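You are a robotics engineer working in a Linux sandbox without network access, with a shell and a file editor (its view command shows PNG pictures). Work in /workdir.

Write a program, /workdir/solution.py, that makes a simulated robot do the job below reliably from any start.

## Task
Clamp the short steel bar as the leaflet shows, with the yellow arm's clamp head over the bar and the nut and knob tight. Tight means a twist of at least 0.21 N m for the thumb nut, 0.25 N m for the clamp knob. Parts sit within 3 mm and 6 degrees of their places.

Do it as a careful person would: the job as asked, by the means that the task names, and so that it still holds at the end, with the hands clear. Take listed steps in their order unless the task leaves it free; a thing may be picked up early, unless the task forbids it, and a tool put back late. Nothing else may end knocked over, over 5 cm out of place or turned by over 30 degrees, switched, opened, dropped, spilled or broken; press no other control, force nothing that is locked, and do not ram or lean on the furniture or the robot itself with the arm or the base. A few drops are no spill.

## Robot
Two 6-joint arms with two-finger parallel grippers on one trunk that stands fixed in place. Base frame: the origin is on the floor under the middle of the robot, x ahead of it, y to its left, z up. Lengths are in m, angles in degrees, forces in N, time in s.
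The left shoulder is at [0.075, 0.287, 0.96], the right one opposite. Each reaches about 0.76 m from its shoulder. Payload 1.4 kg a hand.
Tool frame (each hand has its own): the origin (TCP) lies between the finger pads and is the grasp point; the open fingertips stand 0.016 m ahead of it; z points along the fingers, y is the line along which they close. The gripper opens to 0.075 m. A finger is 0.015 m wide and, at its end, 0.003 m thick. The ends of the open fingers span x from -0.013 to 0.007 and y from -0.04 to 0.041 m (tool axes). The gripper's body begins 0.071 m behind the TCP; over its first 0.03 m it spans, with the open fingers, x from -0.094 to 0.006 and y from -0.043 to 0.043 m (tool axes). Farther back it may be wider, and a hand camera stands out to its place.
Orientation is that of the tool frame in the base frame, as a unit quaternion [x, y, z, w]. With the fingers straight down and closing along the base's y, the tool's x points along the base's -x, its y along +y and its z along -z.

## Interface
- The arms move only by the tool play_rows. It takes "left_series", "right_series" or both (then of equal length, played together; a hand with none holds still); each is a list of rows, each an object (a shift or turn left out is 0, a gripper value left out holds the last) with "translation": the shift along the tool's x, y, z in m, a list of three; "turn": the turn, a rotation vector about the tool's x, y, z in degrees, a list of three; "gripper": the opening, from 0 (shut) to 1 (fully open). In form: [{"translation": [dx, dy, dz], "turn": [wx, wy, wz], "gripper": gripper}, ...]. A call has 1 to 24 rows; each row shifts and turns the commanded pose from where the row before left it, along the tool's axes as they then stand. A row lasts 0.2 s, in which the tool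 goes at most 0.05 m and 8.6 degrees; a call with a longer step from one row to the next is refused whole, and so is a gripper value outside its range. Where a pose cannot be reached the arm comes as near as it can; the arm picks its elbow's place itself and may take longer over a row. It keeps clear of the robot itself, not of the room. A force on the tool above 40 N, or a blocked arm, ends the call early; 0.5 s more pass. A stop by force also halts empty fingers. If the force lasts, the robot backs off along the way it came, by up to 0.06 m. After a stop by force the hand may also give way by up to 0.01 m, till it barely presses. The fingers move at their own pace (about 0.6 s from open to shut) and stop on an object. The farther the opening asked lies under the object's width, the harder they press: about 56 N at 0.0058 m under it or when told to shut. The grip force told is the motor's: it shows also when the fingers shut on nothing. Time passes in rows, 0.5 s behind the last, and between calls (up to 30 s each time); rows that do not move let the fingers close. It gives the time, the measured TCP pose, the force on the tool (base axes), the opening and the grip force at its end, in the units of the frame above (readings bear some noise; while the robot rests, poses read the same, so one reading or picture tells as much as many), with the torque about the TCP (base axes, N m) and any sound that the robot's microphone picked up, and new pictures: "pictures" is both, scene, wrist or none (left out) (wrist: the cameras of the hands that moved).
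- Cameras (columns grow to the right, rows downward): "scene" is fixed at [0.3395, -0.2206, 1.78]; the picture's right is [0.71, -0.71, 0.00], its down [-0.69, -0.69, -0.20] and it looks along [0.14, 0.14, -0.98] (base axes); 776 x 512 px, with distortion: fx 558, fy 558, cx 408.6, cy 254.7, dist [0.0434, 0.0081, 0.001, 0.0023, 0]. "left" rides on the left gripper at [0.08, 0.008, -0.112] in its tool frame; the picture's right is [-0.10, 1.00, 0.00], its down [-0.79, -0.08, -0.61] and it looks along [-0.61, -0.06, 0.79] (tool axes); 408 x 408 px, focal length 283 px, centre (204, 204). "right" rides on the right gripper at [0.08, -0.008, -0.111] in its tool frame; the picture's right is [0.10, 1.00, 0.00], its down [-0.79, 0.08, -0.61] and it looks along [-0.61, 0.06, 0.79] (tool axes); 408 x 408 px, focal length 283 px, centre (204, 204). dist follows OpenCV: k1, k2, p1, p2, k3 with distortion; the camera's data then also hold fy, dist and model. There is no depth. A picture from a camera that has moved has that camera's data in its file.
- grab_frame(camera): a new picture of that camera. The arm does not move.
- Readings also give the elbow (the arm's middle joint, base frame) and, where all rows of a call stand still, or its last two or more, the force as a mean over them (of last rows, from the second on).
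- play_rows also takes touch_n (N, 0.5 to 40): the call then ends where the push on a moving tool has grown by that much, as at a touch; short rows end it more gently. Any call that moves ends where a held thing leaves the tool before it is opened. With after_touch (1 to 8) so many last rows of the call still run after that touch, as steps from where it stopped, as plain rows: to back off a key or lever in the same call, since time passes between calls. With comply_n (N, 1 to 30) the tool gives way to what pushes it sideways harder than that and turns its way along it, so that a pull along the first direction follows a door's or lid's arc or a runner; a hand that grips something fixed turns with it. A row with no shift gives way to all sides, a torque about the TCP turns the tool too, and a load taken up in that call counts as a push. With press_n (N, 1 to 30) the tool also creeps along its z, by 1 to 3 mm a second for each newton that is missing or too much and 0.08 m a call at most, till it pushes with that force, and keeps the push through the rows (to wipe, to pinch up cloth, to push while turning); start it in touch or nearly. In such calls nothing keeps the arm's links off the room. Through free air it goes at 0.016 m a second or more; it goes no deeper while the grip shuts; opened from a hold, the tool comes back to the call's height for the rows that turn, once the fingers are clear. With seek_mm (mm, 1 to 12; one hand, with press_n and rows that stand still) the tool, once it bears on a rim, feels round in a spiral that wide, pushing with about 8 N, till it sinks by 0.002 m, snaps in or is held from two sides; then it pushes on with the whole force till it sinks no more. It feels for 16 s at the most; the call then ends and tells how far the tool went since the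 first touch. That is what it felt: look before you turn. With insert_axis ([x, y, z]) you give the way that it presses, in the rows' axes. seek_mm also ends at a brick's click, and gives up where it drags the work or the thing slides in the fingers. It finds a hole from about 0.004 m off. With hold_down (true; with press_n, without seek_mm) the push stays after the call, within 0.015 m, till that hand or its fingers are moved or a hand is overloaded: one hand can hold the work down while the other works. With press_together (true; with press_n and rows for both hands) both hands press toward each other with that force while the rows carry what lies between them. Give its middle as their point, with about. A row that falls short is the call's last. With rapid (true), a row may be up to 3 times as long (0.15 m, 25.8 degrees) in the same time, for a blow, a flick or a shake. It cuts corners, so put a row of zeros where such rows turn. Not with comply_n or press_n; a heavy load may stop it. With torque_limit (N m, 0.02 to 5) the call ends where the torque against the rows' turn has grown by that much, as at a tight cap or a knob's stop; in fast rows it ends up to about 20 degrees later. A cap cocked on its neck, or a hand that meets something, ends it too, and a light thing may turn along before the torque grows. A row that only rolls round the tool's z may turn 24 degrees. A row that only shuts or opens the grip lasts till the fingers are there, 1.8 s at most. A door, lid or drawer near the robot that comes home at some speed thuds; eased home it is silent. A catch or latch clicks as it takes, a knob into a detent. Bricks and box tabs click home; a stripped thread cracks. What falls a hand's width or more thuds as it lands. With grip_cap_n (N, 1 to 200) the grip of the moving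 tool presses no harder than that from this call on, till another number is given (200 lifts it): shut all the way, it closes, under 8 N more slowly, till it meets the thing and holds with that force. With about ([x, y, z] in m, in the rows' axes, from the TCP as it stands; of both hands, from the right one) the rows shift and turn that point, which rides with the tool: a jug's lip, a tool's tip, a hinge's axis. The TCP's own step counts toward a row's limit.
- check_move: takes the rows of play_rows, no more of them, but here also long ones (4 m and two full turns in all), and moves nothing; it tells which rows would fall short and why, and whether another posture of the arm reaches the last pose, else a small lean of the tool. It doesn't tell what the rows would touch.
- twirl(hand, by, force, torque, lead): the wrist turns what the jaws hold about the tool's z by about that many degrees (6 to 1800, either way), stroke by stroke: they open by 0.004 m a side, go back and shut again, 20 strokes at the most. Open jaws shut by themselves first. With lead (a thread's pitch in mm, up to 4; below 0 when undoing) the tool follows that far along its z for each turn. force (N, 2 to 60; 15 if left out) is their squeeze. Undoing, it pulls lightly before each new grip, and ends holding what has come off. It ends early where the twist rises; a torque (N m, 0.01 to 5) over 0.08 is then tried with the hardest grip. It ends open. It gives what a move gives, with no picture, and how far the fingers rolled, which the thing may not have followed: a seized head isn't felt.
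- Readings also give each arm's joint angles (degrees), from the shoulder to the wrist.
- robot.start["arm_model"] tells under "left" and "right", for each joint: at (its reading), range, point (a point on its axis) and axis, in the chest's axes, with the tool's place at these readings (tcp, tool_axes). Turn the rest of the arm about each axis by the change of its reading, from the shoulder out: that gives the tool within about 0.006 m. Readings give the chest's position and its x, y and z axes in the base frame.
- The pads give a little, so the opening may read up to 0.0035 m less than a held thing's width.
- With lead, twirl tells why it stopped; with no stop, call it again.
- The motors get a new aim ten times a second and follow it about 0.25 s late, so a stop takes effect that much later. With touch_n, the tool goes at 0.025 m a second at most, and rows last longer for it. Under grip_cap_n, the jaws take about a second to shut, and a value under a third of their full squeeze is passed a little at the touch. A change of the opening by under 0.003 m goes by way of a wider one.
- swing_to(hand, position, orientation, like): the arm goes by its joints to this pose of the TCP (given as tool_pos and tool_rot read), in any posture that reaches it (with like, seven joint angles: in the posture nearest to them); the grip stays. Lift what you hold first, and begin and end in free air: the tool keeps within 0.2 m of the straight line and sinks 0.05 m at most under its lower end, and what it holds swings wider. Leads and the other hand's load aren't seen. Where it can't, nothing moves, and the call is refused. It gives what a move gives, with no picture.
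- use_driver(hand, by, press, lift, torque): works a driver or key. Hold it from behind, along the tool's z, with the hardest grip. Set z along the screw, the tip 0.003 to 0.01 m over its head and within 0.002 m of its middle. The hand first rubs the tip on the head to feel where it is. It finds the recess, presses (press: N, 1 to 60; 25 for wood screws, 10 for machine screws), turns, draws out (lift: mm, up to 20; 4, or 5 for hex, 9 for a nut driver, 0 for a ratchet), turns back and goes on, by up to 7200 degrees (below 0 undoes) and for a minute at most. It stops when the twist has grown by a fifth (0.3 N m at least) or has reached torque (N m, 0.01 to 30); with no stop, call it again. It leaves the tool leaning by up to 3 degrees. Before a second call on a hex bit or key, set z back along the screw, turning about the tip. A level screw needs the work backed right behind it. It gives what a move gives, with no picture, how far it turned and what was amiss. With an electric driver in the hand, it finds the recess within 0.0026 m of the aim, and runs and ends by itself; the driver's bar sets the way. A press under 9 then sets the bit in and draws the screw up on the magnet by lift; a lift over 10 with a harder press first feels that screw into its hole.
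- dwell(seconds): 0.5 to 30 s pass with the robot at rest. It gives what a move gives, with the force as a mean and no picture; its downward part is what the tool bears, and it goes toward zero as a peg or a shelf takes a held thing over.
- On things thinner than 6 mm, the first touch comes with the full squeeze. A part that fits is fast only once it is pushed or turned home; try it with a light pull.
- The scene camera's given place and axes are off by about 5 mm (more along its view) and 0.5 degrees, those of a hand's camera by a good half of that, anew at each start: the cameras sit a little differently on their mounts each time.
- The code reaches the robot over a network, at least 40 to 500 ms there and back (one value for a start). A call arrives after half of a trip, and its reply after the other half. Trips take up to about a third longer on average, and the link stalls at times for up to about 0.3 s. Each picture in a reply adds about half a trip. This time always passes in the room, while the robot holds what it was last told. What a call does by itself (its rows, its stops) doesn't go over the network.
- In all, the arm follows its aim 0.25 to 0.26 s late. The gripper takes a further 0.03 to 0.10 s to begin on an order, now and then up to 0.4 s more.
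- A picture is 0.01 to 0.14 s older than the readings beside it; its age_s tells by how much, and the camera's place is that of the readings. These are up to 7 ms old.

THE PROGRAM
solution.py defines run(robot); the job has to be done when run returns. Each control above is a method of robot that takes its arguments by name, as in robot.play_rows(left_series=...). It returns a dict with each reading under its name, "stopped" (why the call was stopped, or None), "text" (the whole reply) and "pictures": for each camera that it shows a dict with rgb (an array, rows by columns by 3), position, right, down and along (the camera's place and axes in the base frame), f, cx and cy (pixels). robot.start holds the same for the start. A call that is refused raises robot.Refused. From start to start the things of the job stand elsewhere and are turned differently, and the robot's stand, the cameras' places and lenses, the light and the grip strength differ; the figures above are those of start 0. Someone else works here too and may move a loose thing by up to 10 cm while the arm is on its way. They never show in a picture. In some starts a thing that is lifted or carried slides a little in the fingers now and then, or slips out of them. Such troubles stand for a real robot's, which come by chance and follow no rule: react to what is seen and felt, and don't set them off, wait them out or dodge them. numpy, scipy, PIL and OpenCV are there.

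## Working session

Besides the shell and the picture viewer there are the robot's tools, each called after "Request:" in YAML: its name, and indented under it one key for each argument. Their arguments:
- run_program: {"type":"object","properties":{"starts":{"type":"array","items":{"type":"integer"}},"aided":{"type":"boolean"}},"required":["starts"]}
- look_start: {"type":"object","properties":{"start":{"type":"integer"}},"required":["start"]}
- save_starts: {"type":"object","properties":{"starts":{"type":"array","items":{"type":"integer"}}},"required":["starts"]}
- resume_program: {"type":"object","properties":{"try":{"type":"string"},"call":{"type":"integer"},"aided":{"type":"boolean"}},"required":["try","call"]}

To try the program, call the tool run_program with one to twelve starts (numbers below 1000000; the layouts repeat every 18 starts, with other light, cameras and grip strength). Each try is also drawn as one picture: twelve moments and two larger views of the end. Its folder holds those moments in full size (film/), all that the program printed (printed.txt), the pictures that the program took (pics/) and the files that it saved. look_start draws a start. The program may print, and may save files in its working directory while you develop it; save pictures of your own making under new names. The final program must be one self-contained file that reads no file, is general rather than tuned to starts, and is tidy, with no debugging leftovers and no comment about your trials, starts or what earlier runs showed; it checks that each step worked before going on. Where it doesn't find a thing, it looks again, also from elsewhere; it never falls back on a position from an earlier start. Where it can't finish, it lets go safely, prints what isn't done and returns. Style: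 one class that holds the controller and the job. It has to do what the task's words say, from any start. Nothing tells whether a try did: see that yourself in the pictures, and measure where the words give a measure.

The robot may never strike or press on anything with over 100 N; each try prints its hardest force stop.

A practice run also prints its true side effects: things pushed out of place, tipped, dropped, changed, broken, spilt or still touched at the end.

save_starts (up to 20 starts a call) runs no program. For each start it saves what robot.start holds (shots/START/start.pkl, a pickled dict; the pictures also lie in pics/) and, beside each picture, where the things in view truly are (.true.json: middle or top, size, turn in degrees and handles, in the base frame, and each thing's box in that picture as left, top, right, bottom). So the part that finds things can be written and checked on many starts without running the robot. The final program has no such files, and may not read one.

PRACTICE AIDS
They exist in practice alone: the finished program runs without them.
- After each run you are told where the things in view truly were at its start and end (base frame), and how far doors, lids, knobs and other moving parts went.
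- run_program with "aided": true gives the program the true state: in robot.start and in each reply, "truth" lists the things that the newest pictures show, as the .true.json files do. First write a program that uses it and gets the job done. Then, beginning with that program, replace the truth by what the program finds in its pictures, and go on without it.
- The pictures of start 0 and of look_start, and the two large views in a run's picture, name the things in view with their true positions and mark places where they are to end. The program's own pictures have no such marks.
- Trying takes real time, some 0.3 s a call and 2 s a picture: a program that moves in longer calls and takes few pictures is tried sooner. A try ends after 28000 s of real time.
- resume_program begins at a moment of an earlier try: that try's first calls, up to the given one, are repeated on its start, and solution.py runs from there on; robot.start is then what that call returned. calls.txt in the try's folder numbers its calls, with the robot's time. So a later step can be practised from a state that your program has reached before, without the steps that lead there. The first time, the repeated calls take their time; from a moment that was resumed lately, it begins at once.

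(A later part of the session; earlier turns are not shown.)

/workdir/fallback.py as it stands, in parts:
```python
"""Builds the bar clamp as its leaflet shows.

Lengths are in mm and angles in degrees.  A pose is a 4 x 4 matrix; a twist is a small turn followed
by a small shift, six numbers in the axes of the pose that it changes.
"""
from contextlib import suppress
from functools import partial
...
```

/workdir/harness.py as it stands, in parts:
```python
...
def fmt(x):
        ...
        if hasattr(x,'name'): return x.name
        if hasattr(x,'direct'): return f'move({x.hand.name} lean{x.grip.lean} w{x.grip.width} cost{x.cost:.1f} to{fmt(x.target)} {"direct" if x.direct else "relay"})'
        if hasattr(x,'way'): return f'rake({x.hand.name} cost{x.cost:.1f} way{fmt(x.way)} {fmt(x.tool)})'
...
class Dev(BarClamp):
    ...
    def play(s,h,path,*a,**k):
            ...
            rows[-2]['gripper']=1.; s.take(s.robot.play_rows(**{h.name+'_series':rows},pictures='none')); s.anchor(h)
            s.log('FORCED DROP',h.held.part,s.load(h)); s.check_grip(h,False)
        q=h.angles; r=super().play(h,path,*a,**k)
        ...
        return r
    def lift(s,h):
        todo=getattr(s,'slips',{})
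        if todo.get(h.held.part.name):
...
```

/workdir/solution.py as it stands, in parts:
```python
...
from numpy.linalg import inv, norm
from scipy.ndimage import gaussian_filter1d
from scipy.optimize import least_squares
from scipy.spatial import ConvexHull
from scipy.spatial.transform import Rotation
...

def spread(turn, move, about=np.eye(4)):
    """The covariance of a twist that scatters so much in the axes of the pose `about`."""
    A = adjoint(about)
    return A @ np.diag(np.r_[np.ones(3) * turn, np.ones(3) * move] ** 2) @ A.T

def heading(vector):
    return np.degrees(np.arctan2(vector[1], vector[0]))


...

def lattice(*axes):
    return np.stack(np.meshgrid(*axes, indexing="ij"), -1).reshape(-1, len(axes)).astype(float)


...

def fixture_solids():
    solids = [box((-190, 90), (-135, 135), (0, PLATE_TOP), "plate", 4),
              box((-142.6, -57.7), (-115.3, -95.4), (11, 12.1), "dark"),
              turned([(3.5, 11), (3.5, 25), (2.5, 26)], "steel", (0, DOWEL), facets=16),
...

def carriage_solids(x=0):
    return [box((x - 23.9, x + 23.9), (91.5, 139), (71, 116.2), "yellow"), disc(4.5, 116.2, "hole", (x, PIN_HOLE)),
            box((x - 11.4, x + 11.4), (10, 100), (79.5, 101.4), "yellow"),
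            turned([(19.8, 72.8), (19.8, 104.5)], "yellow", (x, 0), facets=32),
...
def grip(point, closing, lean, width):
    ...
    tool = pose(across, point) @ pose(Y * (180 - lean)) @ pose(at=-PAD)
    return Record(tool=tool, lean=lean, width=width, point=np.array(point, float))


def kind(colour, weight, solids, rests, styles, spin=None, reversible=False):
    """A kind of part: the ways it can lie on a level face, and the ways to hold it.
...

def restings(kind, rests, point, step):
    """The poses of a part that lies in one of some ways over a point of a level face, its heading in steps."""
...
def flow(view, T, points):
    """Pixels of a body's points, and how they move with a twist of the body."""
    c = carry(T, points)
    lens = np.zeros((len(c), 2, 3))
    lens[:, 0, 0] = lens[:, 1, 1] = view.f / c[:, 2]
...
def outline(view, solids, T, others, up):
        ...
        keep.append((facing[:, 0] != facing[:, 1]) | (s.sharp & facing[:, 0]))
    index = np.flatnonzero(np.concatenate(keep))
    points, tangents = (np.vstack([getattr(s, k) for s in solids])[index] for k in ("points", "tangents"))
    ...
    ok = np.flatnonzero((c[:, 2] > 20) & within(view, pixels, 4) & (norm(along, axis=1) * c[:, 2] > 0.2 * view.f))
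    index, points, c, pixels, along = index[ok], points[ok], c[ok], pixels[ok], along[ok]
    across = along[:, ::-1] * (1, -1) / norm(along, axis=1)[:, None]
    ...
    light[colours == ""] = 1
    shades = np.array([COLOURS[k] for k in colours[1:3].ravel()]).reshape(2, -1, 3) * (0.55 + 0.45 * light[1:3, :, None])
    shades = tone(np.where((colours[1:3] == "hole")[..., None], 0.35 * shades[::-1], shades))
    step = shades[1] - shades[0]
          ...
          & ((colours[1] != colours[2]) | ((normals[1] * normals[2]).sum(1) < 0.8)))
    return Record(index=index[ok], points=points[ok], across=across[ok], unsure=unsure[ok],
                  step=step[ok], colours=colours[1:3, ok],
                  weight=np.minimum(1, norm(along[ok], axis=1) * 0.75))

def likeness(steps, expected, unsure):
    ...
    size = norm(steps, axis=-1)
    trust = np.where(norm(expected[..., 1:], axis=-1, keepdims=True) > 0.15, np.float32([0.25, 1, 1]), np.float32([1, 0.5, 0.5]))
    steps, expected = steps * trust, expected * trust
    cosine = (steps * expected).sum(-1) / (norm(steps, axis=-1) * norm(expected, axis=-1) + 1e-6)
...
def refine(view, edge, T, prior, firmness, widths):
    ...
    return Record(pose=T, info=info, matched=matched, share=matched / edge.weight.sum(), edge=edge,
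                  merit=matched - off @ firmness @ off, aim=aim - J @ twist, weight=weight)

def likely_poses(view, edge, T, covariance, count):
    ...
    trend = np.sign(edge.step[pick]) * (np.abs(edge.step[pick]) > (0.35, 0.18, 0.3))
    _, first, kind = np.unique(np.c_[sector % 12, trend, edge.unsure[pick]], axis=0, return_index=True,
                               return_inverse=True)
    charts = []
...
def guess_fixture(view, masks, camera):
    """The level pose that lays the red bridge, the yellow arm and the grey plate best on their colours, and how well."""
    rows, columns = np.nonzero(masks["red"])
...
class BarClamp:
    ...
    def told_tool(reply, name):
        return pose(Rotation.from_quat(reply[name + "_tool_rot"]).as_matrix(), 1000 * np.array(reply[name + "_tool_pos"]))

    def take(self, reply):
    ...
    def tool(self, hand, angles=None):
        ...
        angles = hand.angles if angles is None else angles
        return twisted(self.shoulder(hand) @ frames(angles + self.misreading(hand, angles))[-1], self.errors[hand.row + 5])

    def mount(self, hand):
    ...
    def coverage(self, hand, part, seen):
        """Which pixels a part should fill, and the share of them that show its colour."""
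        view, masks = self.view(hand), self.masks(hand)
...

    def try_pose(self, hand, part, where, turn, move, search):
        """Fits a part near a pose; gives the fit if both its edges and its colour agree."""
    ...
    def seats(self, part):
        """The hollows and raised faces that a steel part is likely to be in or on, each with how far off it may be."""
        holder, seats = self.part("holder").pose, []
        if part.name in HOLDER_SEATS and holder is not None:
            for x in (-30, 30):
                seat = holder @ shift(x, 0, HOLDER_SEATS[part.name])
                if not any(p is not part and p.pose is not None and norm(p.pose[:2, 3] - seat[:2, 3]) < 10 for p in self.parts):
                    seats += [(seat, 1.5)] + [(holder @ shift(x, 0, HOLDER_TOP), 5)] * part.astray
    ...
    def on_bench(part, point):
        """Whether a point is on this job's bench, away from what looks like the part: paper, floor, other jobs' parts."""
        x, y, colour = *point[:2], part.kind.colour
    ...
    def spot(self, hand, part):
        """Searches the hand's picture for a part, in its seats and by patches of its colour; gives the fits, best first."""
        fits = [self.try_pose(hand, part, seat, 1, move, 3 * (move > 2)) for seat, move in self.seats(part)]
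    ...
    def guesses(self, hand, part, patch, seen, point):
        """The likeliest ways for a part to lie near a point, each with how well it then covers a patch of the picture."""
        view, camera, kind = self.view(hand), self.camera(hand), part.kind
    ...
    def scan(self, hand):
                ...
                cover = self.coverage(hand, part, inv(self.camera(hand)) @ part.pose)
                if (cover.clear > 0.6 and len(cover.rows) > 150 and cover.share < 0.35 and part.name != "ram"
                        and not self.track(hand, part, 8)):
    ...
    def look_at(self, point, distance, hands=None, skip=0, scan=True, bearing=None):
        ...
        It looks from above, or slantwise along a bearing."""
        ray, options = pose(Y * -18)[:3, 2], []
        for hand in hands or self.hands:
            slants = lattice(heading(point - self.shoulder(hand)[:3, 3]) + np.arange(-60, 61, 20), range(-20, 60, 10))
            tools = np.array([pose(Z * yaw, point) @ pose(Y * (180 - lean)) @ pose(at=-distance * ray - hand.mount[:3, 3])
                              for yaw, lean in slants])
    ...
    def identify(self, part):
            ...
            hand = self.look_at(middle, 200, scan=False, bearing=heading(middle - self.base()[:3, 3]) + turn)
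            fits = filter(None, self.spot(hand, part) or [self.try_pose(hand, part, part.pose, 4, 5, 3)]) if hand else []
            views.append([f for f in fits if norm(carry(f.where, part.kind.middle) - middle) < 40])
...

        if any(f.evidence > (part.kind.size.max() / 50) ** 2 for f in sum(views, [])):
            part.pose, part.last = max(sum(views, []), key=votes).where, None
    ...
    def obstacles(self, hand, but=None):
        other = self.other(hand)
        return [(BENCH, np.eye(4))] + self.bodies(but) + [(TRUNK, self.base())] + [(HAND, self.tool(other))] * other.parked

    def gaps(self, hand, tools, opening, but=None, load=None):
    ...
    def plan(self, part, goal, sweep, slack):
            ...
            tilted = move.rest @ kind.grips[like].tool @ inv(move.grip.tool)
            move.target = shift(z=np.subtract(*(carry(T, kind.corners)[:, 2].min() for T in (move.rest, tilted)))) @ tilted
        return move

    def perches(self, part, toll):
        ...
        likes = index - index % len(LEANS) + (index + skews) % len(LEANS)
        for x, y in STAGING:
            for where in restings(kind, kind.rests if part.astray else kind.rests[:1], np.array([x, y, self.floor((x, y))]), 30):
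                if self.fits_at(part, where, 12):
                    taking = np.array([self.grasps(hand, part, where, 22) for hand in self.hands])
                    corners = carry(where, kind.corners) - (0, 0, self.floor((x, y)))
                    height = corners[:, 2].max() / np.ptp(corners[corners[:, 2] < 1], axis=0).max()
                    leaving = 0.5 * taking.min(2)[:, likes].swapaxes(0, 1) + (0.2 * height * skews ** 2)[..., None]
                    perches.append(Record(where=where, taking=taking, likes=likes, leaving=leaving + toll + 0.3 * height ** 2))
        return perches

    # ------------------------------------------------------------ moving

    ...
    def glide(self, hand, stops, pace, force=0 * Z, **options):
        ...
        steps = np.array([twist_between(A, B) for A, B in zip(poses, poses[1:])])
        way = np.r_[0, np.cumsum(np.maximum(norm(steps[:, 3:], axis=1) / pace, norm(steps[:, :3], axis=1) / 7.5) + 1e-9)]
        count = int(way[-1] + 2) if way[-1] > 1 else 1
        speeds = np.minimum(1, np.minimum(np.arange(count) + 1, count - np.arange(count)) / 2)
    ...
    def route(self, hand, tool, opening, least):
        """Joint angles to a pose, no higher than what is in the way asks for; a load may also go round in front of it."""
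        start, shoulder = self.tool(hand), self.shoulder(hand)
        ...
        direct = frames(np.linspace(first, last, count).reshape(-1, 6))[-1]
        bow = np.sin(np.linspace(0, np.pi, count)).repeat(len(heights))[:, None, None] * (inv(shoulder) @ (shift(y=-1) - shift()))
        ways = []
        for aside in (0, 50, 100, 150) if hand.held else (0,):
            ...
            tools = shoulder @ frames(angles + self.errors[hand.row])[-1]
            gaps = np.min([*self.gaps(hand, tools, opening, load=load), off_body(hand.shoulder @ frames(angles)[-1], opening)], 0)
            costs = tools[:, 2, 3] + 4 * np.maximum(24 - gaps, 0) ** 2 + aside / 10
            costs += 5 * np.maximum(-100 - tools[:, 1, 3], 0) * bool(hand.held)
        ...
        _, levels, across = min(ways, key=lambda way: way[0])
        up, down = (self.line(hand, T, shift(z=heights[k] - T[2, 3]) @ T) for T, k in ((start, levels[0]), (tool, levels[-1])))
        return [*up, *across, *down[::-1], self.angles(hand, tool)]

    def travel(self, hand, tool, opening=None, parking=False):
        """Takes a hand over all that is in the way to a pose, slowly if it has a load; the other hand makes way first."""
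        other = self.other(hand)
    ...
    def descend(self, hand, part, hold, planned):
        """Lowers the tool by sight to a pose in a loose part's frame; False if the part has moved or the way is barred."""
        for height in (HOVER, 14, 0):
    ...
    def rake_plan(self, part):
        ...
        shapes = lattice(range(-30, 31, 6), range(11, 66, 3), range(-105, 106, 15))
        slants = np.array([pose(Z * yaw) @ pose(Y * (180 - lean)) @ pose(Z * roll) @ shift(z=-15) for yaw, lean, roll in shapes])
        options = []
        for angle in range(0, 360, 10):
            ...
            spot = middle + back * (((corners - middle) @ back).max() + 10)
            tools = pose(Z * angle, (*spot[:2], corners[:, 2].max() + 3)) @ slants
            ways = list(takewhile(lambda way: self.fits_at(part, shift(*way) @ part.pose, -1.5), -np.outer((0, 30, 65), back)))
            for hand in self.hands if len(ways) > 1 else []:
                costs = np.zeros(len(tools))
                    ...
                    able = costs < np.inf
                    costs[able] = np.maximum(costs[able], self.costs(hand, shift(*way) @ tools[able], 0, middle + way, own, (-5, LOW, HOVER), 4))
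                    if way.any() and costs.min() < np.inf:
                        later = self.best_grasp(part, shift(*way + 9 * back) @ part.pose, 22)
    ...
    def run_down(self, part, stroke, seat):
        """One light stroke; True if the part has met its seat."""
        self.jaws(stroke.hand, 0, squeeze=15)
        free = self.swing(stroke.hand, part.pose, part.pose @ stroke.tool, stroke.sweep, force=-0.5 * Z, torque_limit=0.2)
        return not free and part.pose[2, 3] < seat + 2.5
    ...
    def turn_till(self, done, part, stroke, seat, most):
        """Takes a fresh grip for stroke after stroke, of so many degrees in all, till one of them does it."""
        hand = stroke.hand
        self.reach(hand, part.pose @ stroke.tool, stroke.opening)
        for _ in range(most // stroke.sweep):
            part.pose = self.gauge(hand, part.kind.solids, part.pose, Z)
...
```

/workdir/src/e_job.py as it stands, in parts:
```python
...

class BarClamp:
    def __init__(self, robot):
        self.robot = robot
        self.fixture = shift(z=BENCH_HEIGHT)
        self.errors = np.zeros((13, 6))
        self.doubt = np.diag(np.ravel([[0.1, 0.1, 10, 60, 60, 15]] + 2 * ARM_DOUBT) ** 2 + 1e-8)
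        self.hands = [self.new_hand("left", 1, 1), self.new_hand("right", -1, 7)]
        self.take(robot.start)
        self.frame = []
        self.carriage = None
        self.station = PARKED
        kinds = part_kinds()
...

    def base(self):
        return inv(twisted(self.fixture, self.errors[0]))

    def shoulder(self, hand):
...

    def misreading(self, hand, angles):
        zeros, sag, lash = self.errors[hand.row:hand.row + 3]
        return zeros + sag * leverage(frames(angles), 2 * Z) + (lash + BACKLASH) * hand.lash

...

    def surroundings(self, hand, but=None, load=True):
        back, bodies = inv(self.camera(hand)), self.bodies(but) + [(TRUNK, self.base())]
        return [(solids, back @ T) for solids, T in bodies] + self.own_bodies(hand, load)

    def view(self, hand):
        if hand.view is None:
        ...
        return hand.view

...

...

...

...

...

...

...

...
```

```bash
cd /workdir && grep -n "\.point\b\|\.aim\b\|\.weight\b\|\.lean\b\|\.rows\b\|\.columns" solution.py | cut -c1-150; python3 - <<'E'
from ed import *
sub(A,'''from scipy.ndimage import gaussian_filter1d
from scipy.optimize import least_squares
''','')
sub(A,'''def spread(turn, move, about=np.eye(4)):
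    """The covariance of a twist that scatters so much in the axes of the pose `about`."""
    A = adjoint(about)''','''def spread(turn, move, frame=np.eye(4)):
    """The covariance of a twist that scatters so much in the axes of a frame."""
    A = adjoint(frame)''')
sub(A,'''def heading(vector):
''','''def heading(vector):
    """The direction of a vector as seen from above."""
''')
sub(A,'''def lattice(*axes):
''','''def lattice(*axes):
    """Every combination of one value from each axis, as rows."""
''')
sub(B,'''    return Record(tool=tool, lean=lean, width=width, point=np.array(point, float))''','''    return Record(tool=tool, width=width)''')
between(B,'def kind(colour','def restings','''def part_kind(colour, weight, solids, rests, styles, spin=None, reversible=False):
    """A kind of part: the ways it can lie on a level face, and the ways to hold it.

    It looks the same after a half turn, after any turn about `spin`, and upside down if it is reversible."""
    corners = np.vstack([s.corners for s in solids])
    low, high = corners.min(0), corners.max(0)
    middle = pose(at=(low + high) / 2)
    spins = [pose(), pose(Z * 180)] if spin is None else [pose(spin * angle) for angle in range(0, 360, 10)]
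    flips = [pose(), pose(X * 180)] if reversible else [pose()]
    turns = np.array([middle @ turn @ flip @ inv(middle) for flip in flips for turn in spins])
    rests = [shift(z=-carry(pose(turn), corners)[:, 2].min()) @ pose(turn) for turn in rests]
    grips = [grip(point, closing, lean, width) for point, closing, width in styles for lean in LEANS]
    return Record(colour=colour, weight=weight, solids=solids, corners=corners, middle=middle[:3, 3], size=high - low,
                  turns=turns, rests=rests, round=spin is Z, grips=grips,
                  tools=turns @ np.reshape([g.tool for g in grips], (-1, 1, 4, 4)),
                  coloured=[s for s in solids if s.colour == colour], contrast=0.5 if colour == "steel" else 1)


def part_kinds():
    """The loose things of the job, by name."""
    half_vee = ((0, 0.5), (22.2, 0.5), (22.2, 29.9), (17.6, 29.9), (0, 12.3))
    vee = [solid([(side * x, y, z) for y in (-12.2, 12.2) for x, z in half_vee], "blue", 2) for side in (-1, 1)]
    stop = [box((-14, 14), (-32, 32), (0, 26), "orange", 2)]
    stop += [disc(4.9, z, "hole", (0, y)) for y in (-16, 16) for z in (0.25, 26)]
    nut = [turned([(13.7, 4.2), (13.7, 15)], "brass"), turned([(8.6, 0), (8.6, 4.5)], "brass"),
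           disc(4.4, 15, "hole"), disc(4.6, 0.25, "hole")]
    bar = [turned([(11.7, -60), (12.7, -59), (12.7, 59), (11.7, 60)], "steel", (0, 12.5), lying=True)]
    pin = [turned([(9.8, 30), (10.8, 31), (10.8, 48), (8.8, 50)], "cherry"),
           turned([(2.9, 0), (3.9, 1.5), (3.9, 31)], "steel", facets=16)]
    ram = [turned([(6, 0), (7, 1), (7, 71), (6, 72)], "steel", facets=16)]
    knob = [turned([(20, 0), (20, 20)], "dark", facets=32), turned([(18.8, 19), (18.8, 27.3)], "dark", facets=32),
            disc(12.5, 0.25, "hole")]
    holder = [box((-50, 50), (-16, 16), (0, HOLDER_TOP), "wood")]
    cradle = [box((-6.3, 6.3), (-35, 35), (0, 4), "wood")]
    for ys in ((-46, -34), (34, 46)):
        cradle += [box(xs, ys, (0, top), "wood") for xs, top in (((-19, -11), 12), ((-11, 11), 7.5), ((11, 19), 12))]
    upright, side, end, over = 0 * X, X * 90, Y * 90, X * 180
    return {
        "vee block": part_kind("blue", 1.8, vee, [upright, side, end, over],
                               [((0, 0, z), 0, 45) for z in (18, 13)] + [((x, 0, 18), 90, 25) for x in (14, -14)]),
        "end stop": part_kind("orange", 2.0, stop, [upright, side, end],
                              [((0, 0, 15), 0, 28), ((0, 16, 17), 0, 28), ((0, -16, 17), 0, 28), ((0, 0, 17), 90, 64)],
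                              reversible=True),
        "thumb nut": part_kind("brass", 0.6, nut, [upright, side, over],
                               [((0, 0, z), 0, 27) for z in (11.5, 15, 3.5)] + [((0, 0, 7.5), "ends", 15)], Z),
        "steel bar": part_kind("steel", 4.5, bar, [upright], [((0, 0, 12.5), 0, 25)], Y, reversible=True),
        "index pin": part_kind("cherry", 0.3, pin, [side, over, upright],
                               [((0, 0, z), 0, 22) for z in (43, 37)] + [((0, 0, 25), "ends", 50)], Z),
        "ram": part_kind("steel", 0.8, ram, [side, upright], [((0, y, 66), 0, 14) for y in (0, 4)], Z, reversible=True),
        "clamp knob": part_kind("dark", 0.6, knob, [upright, side, over],
                                [((0, 0, z), 0, 40) for z in (14, 24)] + [((0, 0, 13.6), "ends", 27)], Z),
        "holder": part_kind("wood", 0, holder, [upright], []),
        "cradle": part_kind("wood", 0, cradle, [upright], []),
    }


''')
sub(B,'def fixture_solids():\n','def fixture_solids():\n    """The plate with its pockets, dowel, stud and screws, and the red bridge with its marks."""\n')
sub(B,'def carriage_solids(x=0):\n','def carriage_solids(x=0):\n    """The yellow arm with its clamp head, at a place along the bridge."""\n')
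between(C,'    index = np.flatnonzero(np.concatenate(keep))','    c = carry(T, points)\n    pixels','''    keep = np.concatenate(keep)
    points, tangents = np.vstack([s.points for s in solids])[keep], np.vstack([s.tangents for s in solids])[keep]
''')
sub(C,'index, points, c, pixels, along = index[ok], points[ok]','points, c, pixels, along = points[ok]')
sub(C,'''    shades = np.array([COLOURS[k] for k in colours[1:3].ravel()]).reshape(2, -1, 3) * (0.55 + 0.45 * light[1:3, :, None])
''','''    paints = np.array([COLOURS[k] for k in colours[1:3].ravel()]).reshape(2, -1, 3)
    shades = paints * (0.55 + 0.45 * light[1:3, :, None])
''')
sub(C,'''    return Record(index=index[ok], points=points[ok], across=across[ok], unsure=unsure[ok],
                  step=step[ok], colours=colours[1:3, ok],
''','''    return Record(points=points[ok], across=across[ok], unsure=unsure[ok], step=step[ok],
''')
sub(C,'''    trust = np.where(norm(expected[..., 1:], axis=-1, keepdims=True) > 0.15, np.float32([0.25, 1, 1]), np.float32([1, 0.5, 0.5]))
''','''    colourful = norm(expected[..., 1:], axis=-1, keepdims=True) > 0.15
    trust = np.where(colourful, np.float32([0.25, 1, 1]), np.float32([1, 0.5, 0.5]))
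''')
sub(C,'''merit=matched - off @ firmness @ off, aim=aim - J @ twist, weight=weight)''','''merit=matched - off @ firmness @ off)''')
sub(C,'''    _, first, kind = np.unique(np.c_[sector % 12, trend, edge.unsure[pick]], axis=0, return_index=True,
                               return_inverse=True)''','''    traits = np.c_[sector % 12, trend, edge.unsure[pick]]
    _, first, group = np.unique(traits, axis=0, return_index=True, return_inverse=True)''')
sub(C,'''        return charts[kind.ravel(), at[..., 1], at[..., 0]] @ edge.weight[pick] \\
            - 0.3 * ((twists @ firmness) * twists).sum(1)''','''        agreement = charts[group.ravel(), at[..., 1], at[..., 0]] @ edge.weight[pick]
        return agreement - 0.3 * ((twists @ firmness) * twists).sum(1)''')
sub(C,'''        chart = likeness(steps, edge.step[k].astype(np.float32), edge.unsure[k]) \\
            * (power / (power + (side ** 2).sum(2) + 1e-6)) ** 3''','''        aligned = (power / (power + (side ** 2).sum(2) + 1e-6)) ** 3
        chart = likeness(steps, edge.step[k].astype(np.float32), edge.unsure[k]) * aligned''')
sub(C,'''"""The level pose that lays the red bridge, the yellow arm and the grey plate best on their colours, and how well."""''','''"""How well the red bridge, the yellow arm and the grey plate can be laid on their colours, and in which pose."""''')
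sub(Ej,'''        return pose(Rotation.from_quat(reply[name + "_tool_rot"]).as_matrix(), 1000 * np.array(reply[name + "_tool_pos"]))
''','''        turn = Rotation.from_quat(reply[name + "_tool_rot"]).as_matrix()
        return pose(turn, 1000 * np.array(reply[name + "_tool_pos"]))
''')
sub(Ej,'''        return twisted(self.shoulder(hand) @ frames(angles + self.misreading(hand, angles))[-1], self.errors[hand.row + 5])
''','''        arm = frames(angles + self.misreading(hand, angles))[-1]
        return twisted(self.shoulder(hand) @ arm, self.errors[hand.row + 5])
''')
between(Ej,'''        """Which pixels a part should fill''','    def try_pose','''        """How many pixels a part should fill, the share that is in clear view, and how much of that has its colour."""
        view, masks, solids = self.view(hand), self.masks(hand), part.kind.solids
        rows, columns = np.nonzero(silhouette(view, [(part.kind.coloured, seen)]))
        area, every = len(rows), 1 + len(rows) // 300
        rows, columns = rows[::every], columns[::every]
        rays = rays_through(view, np.c_[columns, rows])
        clear = cast([(solids, seen)], rays)[0] < cast(self.surroundings(hand, (solids, part.pose)), rays)[0]
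        clear &= masks["any"][rows, columns]
        return Record(area=area, clear=clear.mean() if area else 0,
                      share=masks[part.kind.colour][rows, columns][clear].mean() if clear.any() else 0)

''')
sub(Ej,'len(cover.rows) > 150','cover.area > 150')
sub(Ej,'''        holder, seats = self.part("holder").pose, []
        if part.name in HOLDER_SEATS and holder is not None:
''','''        holder, seats = self.part("holder").pose, []
        if part.name in HOLDER_SEATS and holder is not None:
            taken = [p.pose[:2, 3] for p in self.parts if p is not part and p.pose is not None]
''')
sub(Ej,'''                if not any(p is not part and p.pose is not None and norm(p.pose[:2, 3] - seat[:2, 3]) < 10 for p in self.parts):''','''                if all(norm(place - seat[:2, 3]) >= 10 for place in taken):''')
sub(Ej,'''"""Whether a point is on this job's bench, away from what looks like the part: paper, floor, other jobs' parts."""''','''"""Whether a point is on this job's bench, away from look-alikes: paper, the floor, other jobs' parts."""''')
sub(Ej,'''"""Searches the hand's picture for a part, in its seats and by patches of its colour; gives the fits, best first."""''','''"""Searches the hand's picture for a part, in its seats and by its colour; gives the fits, best first."""''')
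sub(Ej,'''"""The likeliest ways for a part to lie near a point, each with how well it then covers a patch of the picture."""''','''"""The likeliest ways for a part to lie near a point, each with how well it then covers a patch of colour."""''')
sub(Ej,'''        ray, options = pose(Y * -18)[:3, 2], []
''','''        away, options = -distance * pose(Y * -18)[:3, 2], []
''')
sub(Ej,'''pose(at=-distance * ray - hand.mount[:3, 3])''','''pose(at=away - hand.mount[:3, 3])''')
between(Ej,'''            fits = filter(None, self.spot(hand, part)''','''        if any(f.evidence > (part.kind.size''','''            fits = hand and (self.spot(hand, part) or [self.try_pose(hand, part, part.pose, 4, 5, 3)])
            views.append([f for f in fits or [] if f and norm(carry(f.where, part.kind.middle) - middle) < 40])

        def votes(found):
            turns, total = (found.where @ part.kind.turns)[:, :3, :3], 0
            for fits in views:
                alike = [f for f in fits if np.einsum("ij,nij->n", f.where[:3, :3], turns).max() > 2.6]
                total += alike[0].evidence ** 3 / fits[0].evidence ** 2 if alike else 0
            return total, found.evidence

''')
sub(Ej,'''        other = self.other(hand)
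        return [(BENCH, np.eye(4))] + self.bodies(but) + [(TRUNK, self.base())] + [(HAND, self.tool(other))] * other.parked
''','''        """What a hand must not run into; the other hand counts only where it will stay."""
        other, fixed = self.other(hand), [(BENCH, np.eye(4)), *self.bodies(but), (TRUNK, self.base())]
        return fixed + [(HAND, self.tool(other))] if other.parked else fixed
''')
sub(Ej,'''            move.target = shift(z=np.subtract(*(carry(T, kind.corners)[:, 2].min() for T in (move.rest, tilted)))) @ tilted
''','''            ground, lowest = (carry(T, kind.corners)[:, 2].min() for T in (move.rest, tilted))
            move.target = shift(z=ground - lowest) @ tilted
''')
between(Ej,'''        for x, y in STAGING:''','''        return perches
''','''        for x, y in STAGING:
            floor = self.floor((x, y))
            for where in restings(kind, kind.rests if part.astray else kind.rests[:1], np.array([x, y, floor]), 30):
                if self.fits_at(part, where, 12):
                    taking = np.array([self.grasps(hand, part, where, 22) for hand in self.hands])
                    corners = carry(where, kind.corners) - floor * Z
                    height = corners[:, 2].max() / np.ptp(corners[corners[:, 2] < 1], axis=0).max()
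                    leaving = 0.5 * taking.min(2)[:, likes].swapaxes(0, 1) + (0.2 * height * skews ** 2)[..., None]
                    leaving += toll + 0.3 * height ** 2
                    perches.append(Record(where=where, taking=taking, likes=likes, leaving=leaving))
''')
sub(Ej,'''        way = np.r_[0, np.cumsum(np.maximum(norm(steps[:, 3:], axis=1) / pace, norm(steps[:, :3], axis=1) / 7.5) + 1e-9)]
''','''        lengths = np.maximum(norm(steps[:, 3:], axis=1) / pace, norm(steps[:, :3], axis=1) / 7.5)
        way = np.r_[0, np.cumsum(lengths + 1e-9)]
''')
sub(Ej,'''"""Joint angles to a pose, no higher than what is in the way asks for; a load may also go round in front of it."""''','''"""Joint angles to a pose, no higher than what is in the way asks for; a load may also go round in front."""''')
sub(Ej,'''        bow = np.sin(np.linspace(0, np.pi, count)).repeat(len(heights))[:, None, None] * (inv(shoulder) @ (shift(y=-1) - shift()))
''','''        forward = inv(shoulder) @ (shift(y=-1) - shift())
        bow = np.sin(np.linspace(0, np.pi, count)).repeat(len(heights))[:, None, None] * forward
''')
sub(Ej,'''            gaps = np.min([*self.gaps(hand, tools, opening, load=load), off_body(hand.shoulder @ frames(angles)[-1], opening)], 0)
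''','''            body = off_body(hand.shoulder @ frames(angles)[-1], opening)
            gaps = np.min([*self.gaps(hand, tools, opening, load=load), body], 0)
''')
sub(Ej,'''        up, down = (self.line(hand, T, shift(z=heights[k] - T[2, 3]) @ T) for T, k in ((start, levels[0]), (tool, levels[-1])))
''','''        up = self.line(hand, start, shift(z=heights[levels[0]] - start[2, 3]) @ start)
        down = self.line(hand, tool, shift(z=heights[levels[-1]] - tool[2, 3]) @ tool)
''')
sub(Ej,'''"""Takes a hand over all that is in the way to a pose, slowly if it has a load; the other hand makes way first."""''','''"""Takes a hand over all that is in the way to a pose, slowly if it has a load; the other hand makes way."""''')
sub(Ej,'''"""Lowers the tool by sight to a pose in a loose part's frame; False if the part has moved or the way is barred."""''','''"""Lowers the tool by sight to a pose in a part's frame; False if the part has moved or the way is barred."""''')
sub(Ej,'''        slants = np.array([pose(Z * yaw) @ pose(Y * (180 - lean)) @ pose(Z * roll) @ shift(z=-15) for yaw, lean, roll in shapes])
''','''        slants = np.array([pose(Z * yaw) @ pose(Y * (180 - lean)) @ pose(Z * roll) for yaw, lean, roll in shapes])
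''')
sub(Ej,'''corners[:, 2].max() + 3)) @ slants
            ways = list(takewhile(lambda way: self.fits_at(part, shift(*way) @ part.pose, -1.5), -np.outer((0, 30, 65), back)))
''','''corners[:, 2].max() + 3)) @ slants @ shift(z=-15)
            pulls = -np.outer((0, 30, 65), back)
            ways = list(takewhile(lambda way: self.fits_at(part, shift(*way) @ part.pose, -1.5), pulls))
''')
sub(Ej,'''                    costs[able] = np.maximum(costs[able], self.costs(hand, shift(*way) @ tools[able], 0, middle + way, own, (-5, LOW, HOVER), 4))
''','''                    there = self.costs(hand, shift(*way) @ tools[able], 0, middle + way, own, (-5, LOW, HOVER), 4)
                    costs[able] = np.maximum(costs[able], there)
''')
sub(Ej,'''        self.jaws(stroke.hand, 0, squeeze=15)
        free = self.swing(stroke.hand, part.pose,''','''        hand = stroke.hand
        self.jaws(hand, 0, squeeze=15)
        free = self.swing(hand, part.pose,''')
sub('harness.py','''lean{x.grip.lean} ''','''lean{np.degrees(np.arccos(np.clip(-x.grip.tool[2,2],-1,1))):.0f} ''')
E
./build; python3 lint.py
```

```text
422:            weight = edge.weight * total / (total + 0.25)
430:    matched = edge.weight @ belief.max(1)
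431:    return Record(pose=T, info=info, matched=matched, share=matched / edge.weight.sum(), edge=edge,
461:        return charts[kind.ravel(), at[..., 1], at[..., 0]] @ edge.weight[pick] \
821:            if found is None or found.edge.weight.sum() < 50:
998:                if (cover.clear > 0.6 and len(cover.rows) > 150 and cover.share < 0.35 and part.name != "ram"
1188:        poses = frames([hand.aim, *path])[-1]
1192:        hand.aim, hand.parked = path[-1], False
1213:        hand.aim = hand.angles
1220:        weight, back = hand.held.part.kind.weight if hand.held else 0, self.shoulder(hand)[:3, :3].T
def run
no docstring: ['shift', 'twisted', 'twist_between', 'wrapped', 'box', 'project', 'rays_through', 'within', 'sample', 'run', 'merit', '__init__', 'new_hand', 'part', 'other', 'told_tool', 'base', 'shoulder', 'misreading', 'mount', 'camera', 'surroundings', 'view', 'masks', 'find_fixture', 'accept', 'lose', 'over_holder', 'best_grasp', 'check_grip', 'slide', 'jaws', 'observe', 'bring', 'height', 'set_down', 'let_go', 'fit_in', 'work', 'votes']
[]
```

```bash
cd /workdir && python3 - <<'E'
from ed import *
sub(A,'''"""Builds the bar clamp as its leaflet shows.

Lengths''','''"""Builds the bar clamp as its leaflet shows.

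The hand cameras find the fixture and the loose parts by fitting their shapes to the pictures.  Each
fit also corrects a model of the arms' errors, so that the parts can be guided into their fits by sight.

Lengths''')
sub(Ej,'''class BarClamp:
    def __init__(self, robot):
        self.robot = robot
        self.fixture = shift(z=BENCH_HEIGHT)
        self.errors = np.zeros((13, 6))
''','''class BarClamp:
    """The controller and the job.  Poses are in the fixture's frame unless a method says otherwise."""

    def __init__(self, robot):
        self.robot = robot
        self.fixture = shift(z=BENCH_HEIGHT)  # in the base frame
        self.errors = np.zeros((13, 6))  # a twist of the fixture, then each arm's rows as in ARM_DOUBT
''')
sub(Ej,'''        self.frame = []
        self.carriage = None
''','''        self.frame = []  # the fixture's solids, once it is found
        self.carriage = None  # the yellow arm's pose while it is being slid; at rest it belongs to the frame
''')
sub(Ej,'''    def base(self):
''','''    def base(self):
        """The pose of the robot's base."""
''')
sub(Ej,'''    def misreading(self, hand, angles):
''','''    def misreading(self, hand, angles):
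        """By how much the joints truly stand off their readings."""
''')
sub(Ej,'''    def surroundings(self, hand, but=None, load=True):
''','''    def surroundings(self, hand, but=None, load=True):
        """All that is known to be there, in the axes of a hand's camera."""
''')
sub(Ej,'''    def view(self, hand):
''','''    def view(self, hand):
        """The hand's picture of this moment."""
''')
sub(Ej,'''    def masks(self, hand):
''','''    def masks(self, hand):
        """The colours in the hand's picture, without what the hand itself hides."""
''')
sub(Ej,'''    def find_fixture(self):
''','''    def find_fixture(self):
        """Looks for the fixture from where the hands stand, and then with each arm swung this way and that."""
''')
sub(Ej,'''    def accept(self, hand, part, found):
''','''    def accept(self, hand, part, found):
        """Takes a fit as the part's pose."""
''')
sub(Ej,'''    def lose(part, where):
''','''    def lose(part, where):
        """Forgets a part's pose, but keeps in mind where to look for it first."""
''')
sub(Ej,'''    def check_grip(self, hand, seen=True):
        held = hand.held
        if held and (not seen or abs(hand.opening - held.grip.width + 1.5) > 4):
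''','''    def check_grip(self, hand):
        """Raises Dropped if the fingers no longer stand at the width of their load."""
        held = hand.held
        if held and abs(hand.opening - held.grip.width + 1.5) > 4:
''')
sub(Ej,'''    def let_go(self, hand, opening):
''','''    def let_go(self, hand, opening):
        """Eases the arm, opens the fingers and lifts them clear."""
''')
sub(Ej,'''        """Eases the arm, opens the fingers and lifts them clear."""
        held, hand.held = hand.held, None''','''        """Leaves the held part where it is."""
        held, hand.held = hand.held, None''')
sub(Ej,'''    def work(self):
''','''    def work(self):
        """Does the steps in turn; whatever stops them, it tells what is left and takes the hands clear."""
''')
sub(Ej,'''        except (Trouble, self.robot.Refused) as trouble:
            print(f"Stopped''','''        except Exception as trouble:
            print(f"Stopped''')
sub(Ej,'''            print("The bar is clamped.")
        finally:
            self.stand_clear()''','''            print("The bar is clamped.")
        self.stand_clear()''')
sub('harness.py','s.check_grip(h,False)','s.force_lost(h)',cnt=3)
sub('harness.py','''    def lift(s,h):
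''','''    def force_lost(s,h): h.opening=0; s.check_grip(h)
    def lift(s,h):
''')
E
grep -n "check_grip" src/e_job.py; ./build; python3 lint.py; python3 t44.py 1 4 13 16; cat > t48.py <<'E'
# old against new code on saved moments
from harness import *
import glob
for c in sorted(glob.glob('runs/048_start508/ck/v*.pkl'))[::14]:
    s=offline(c); s.log=lambda *a:None; h=[h for h in s.hands if h.view is not None][0]
    s.sight_fixture(h); o=[]
    for p in s.parts:
        if p.pose is not None and not p.seated:
            f=s.try_pose(h,p,p.pose,4,4,3); o.append(None if f is None else round(float(f.evidence),3))
    print(c[-10:],s.tool(h)[:3,3].round(3),o)
E
python3 t48.py > /tmp/new.txt; mv src src_new; cp -r src_bak3 src; python3 t48.py > /tmp/old.txt; rm -r src; mv src_new src; diff /tmp/old.txt /tmp/new.txt && cat /tmp/new.txt | head -8
```

```text
582:                self.check_grip(hand)
586:    def check_grip(self, hand):
713:        self.check_grip(hand)
def run
no docstring: ['shift', 'twisted', 'twist_between', 'wrapped', 'box', 'project', 'rays_through', 'within', 'sample', 'run', 'merit', '__init__', 'new_hand', 'part', 'other', 'told_tool', 'shoulder', 'mount', 'camera', 'over_holder', 'best_grasp', 'slide', 'jaws', 'observe', 'bring', 'height', 'set_down', 'fit_in', 'votes']
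[]
v0000l.pkl [-259.68  -12.77  264.91] [36.304, 16.711, 63.378, 10.225, 13.992, None, None, None]
v0031r.pkl [-315.1    -8.49   66.57] [72.135, None, 54.5, None, 20.05, None, None, None, None]
v0067l.pkl [-121.25  -75.52   39.42] [63.308, None, None, None, None, None, None, None, None]
v0103l.pkl [-22.18  36.47  59.98] [None, None, None, None, None, None, None, None]
v0166r.pkl [-386.11   69.34   20.55] [38.821, None, None, None, None, None, None]
v0215r.pkl [   0.64 -113.34   39.37] [None, None, 10.653, None, 7.786, 20.81]
v0255r.pkl [   2.61 -113.37   66.65] [None, None, None, None, None]
v0351r.pkl [   1.19 -113.68  104.32] [10.547, None, None, 11.716, 21.286]Traceback (most recent call last):
  File "/workdir/t44.py", line 13, in <module>
    o+='| none' if m is None else f'|{m.hand.name[0]}{m.grip.lean} {m.cost:.1f}{"" if m.direct else "r"}'
                                                      ^^^^^^^^^^^
AttributeError: 'types.SimpleNamespace' object has no attribute 'lean'
```

```bash
cd /workdir && sed -i 's/{m.grip.lean}/{m.grip.width}/' t44.py && python3 t44.py 3 13 16 && python3 t47.py | head -3 && python3 - <<'E'
from harness import *
s=offline('runs/048_start508/ck/v0044l.pkl' if os.path.exists('runs/048_start508/ck/v0044l.pkl') else 'runs/048_start508/ck/v0031r.pkl')
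import glob
s=offline(sorted(glob.glob('runs/048_start508/ck/v004[4-6]*.pkl'))[0]); h=[h for h in s.hands if h.view is not None][0]
s.look_at=lambda *a,**k:h
p=[p for p in s.parts if p.astray and p.pose is not None and p.name=='vee block'][0]; print(fmt(p.pose)); s.identify(p)
E
./build; cp solution.py fallback.py
```

```text
 3 |l45 4.3|l45 2.4|l28 1.5|r27 2.7 [l160 2.6] [l30 11.9]|l25 1.1|l22 4.8|l14 6.7|l40 5.5 [l150 3.8] [l30 13.5]
13 |r45 5.9|l25 14.6r|l28 4.3r|r27 3.0 [r160 2.4] [r30 11.5]|r25 1.4|r22 5.3|r14 3.9| none [r120 4.2] [r30 14.6]
16 |r25 1.9|r25 8.5|r28 0.7|r27 3.9 [r160 2.7] [r30 12.3]|r25 0.2|r22 1.6|r14 1.4|r40 0.3 [r160 2.2] [r30 11.5]
1 [132. 112.] now inf inf rake(right cost16.0 way[-22.2 -61.1  -0. ] <137.5 128.0 38.0 y-173 t59>) -> [112.  59.] 2.8 2s
1 [112.  59.] now 2.6 2.8 rake(right cost8.1 way[ -0. -65.  -0.] <112.5 77.3 39.3 y-66 t53>) -> [112.   3.] 1.9 4s
3 [143.  76.] now 3.4 inf rake(left cost8.3 way[-32.5 -56.3  -0. ] <150.9 92.9 39.3 y-126 t53>) -> [115.  28.] 1.5 5s
<-321.7 -4.5 -0.5 y42 t0>
>identify vee block @44
 spot vee block [-318.   -3.   15.] u0 ev72.7; [-318.   -3.   15.] u180 ev32.0; [-318.    1.   12.] u90 ev14.7;
 spot vee block [-318.   -3.   15.] u0 ev72.7; [-318.   -3.   15.] u180 ev32.0; [-318.    1.   12.] u90 ev14.7;
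 spot vee block [-318.   -3.   15.] u0 ev72.7; [-318.   -3.   15.] u180 ev32.0; [-318.    1.   12.] u90 ev14.7;
 IDENT vee block <-318.4 -2.7 -0.5 y42 t0> up0 true [-318.1   -4.1   15. ] y-138 t0 err [-0.3  1.4 -0.3]
```

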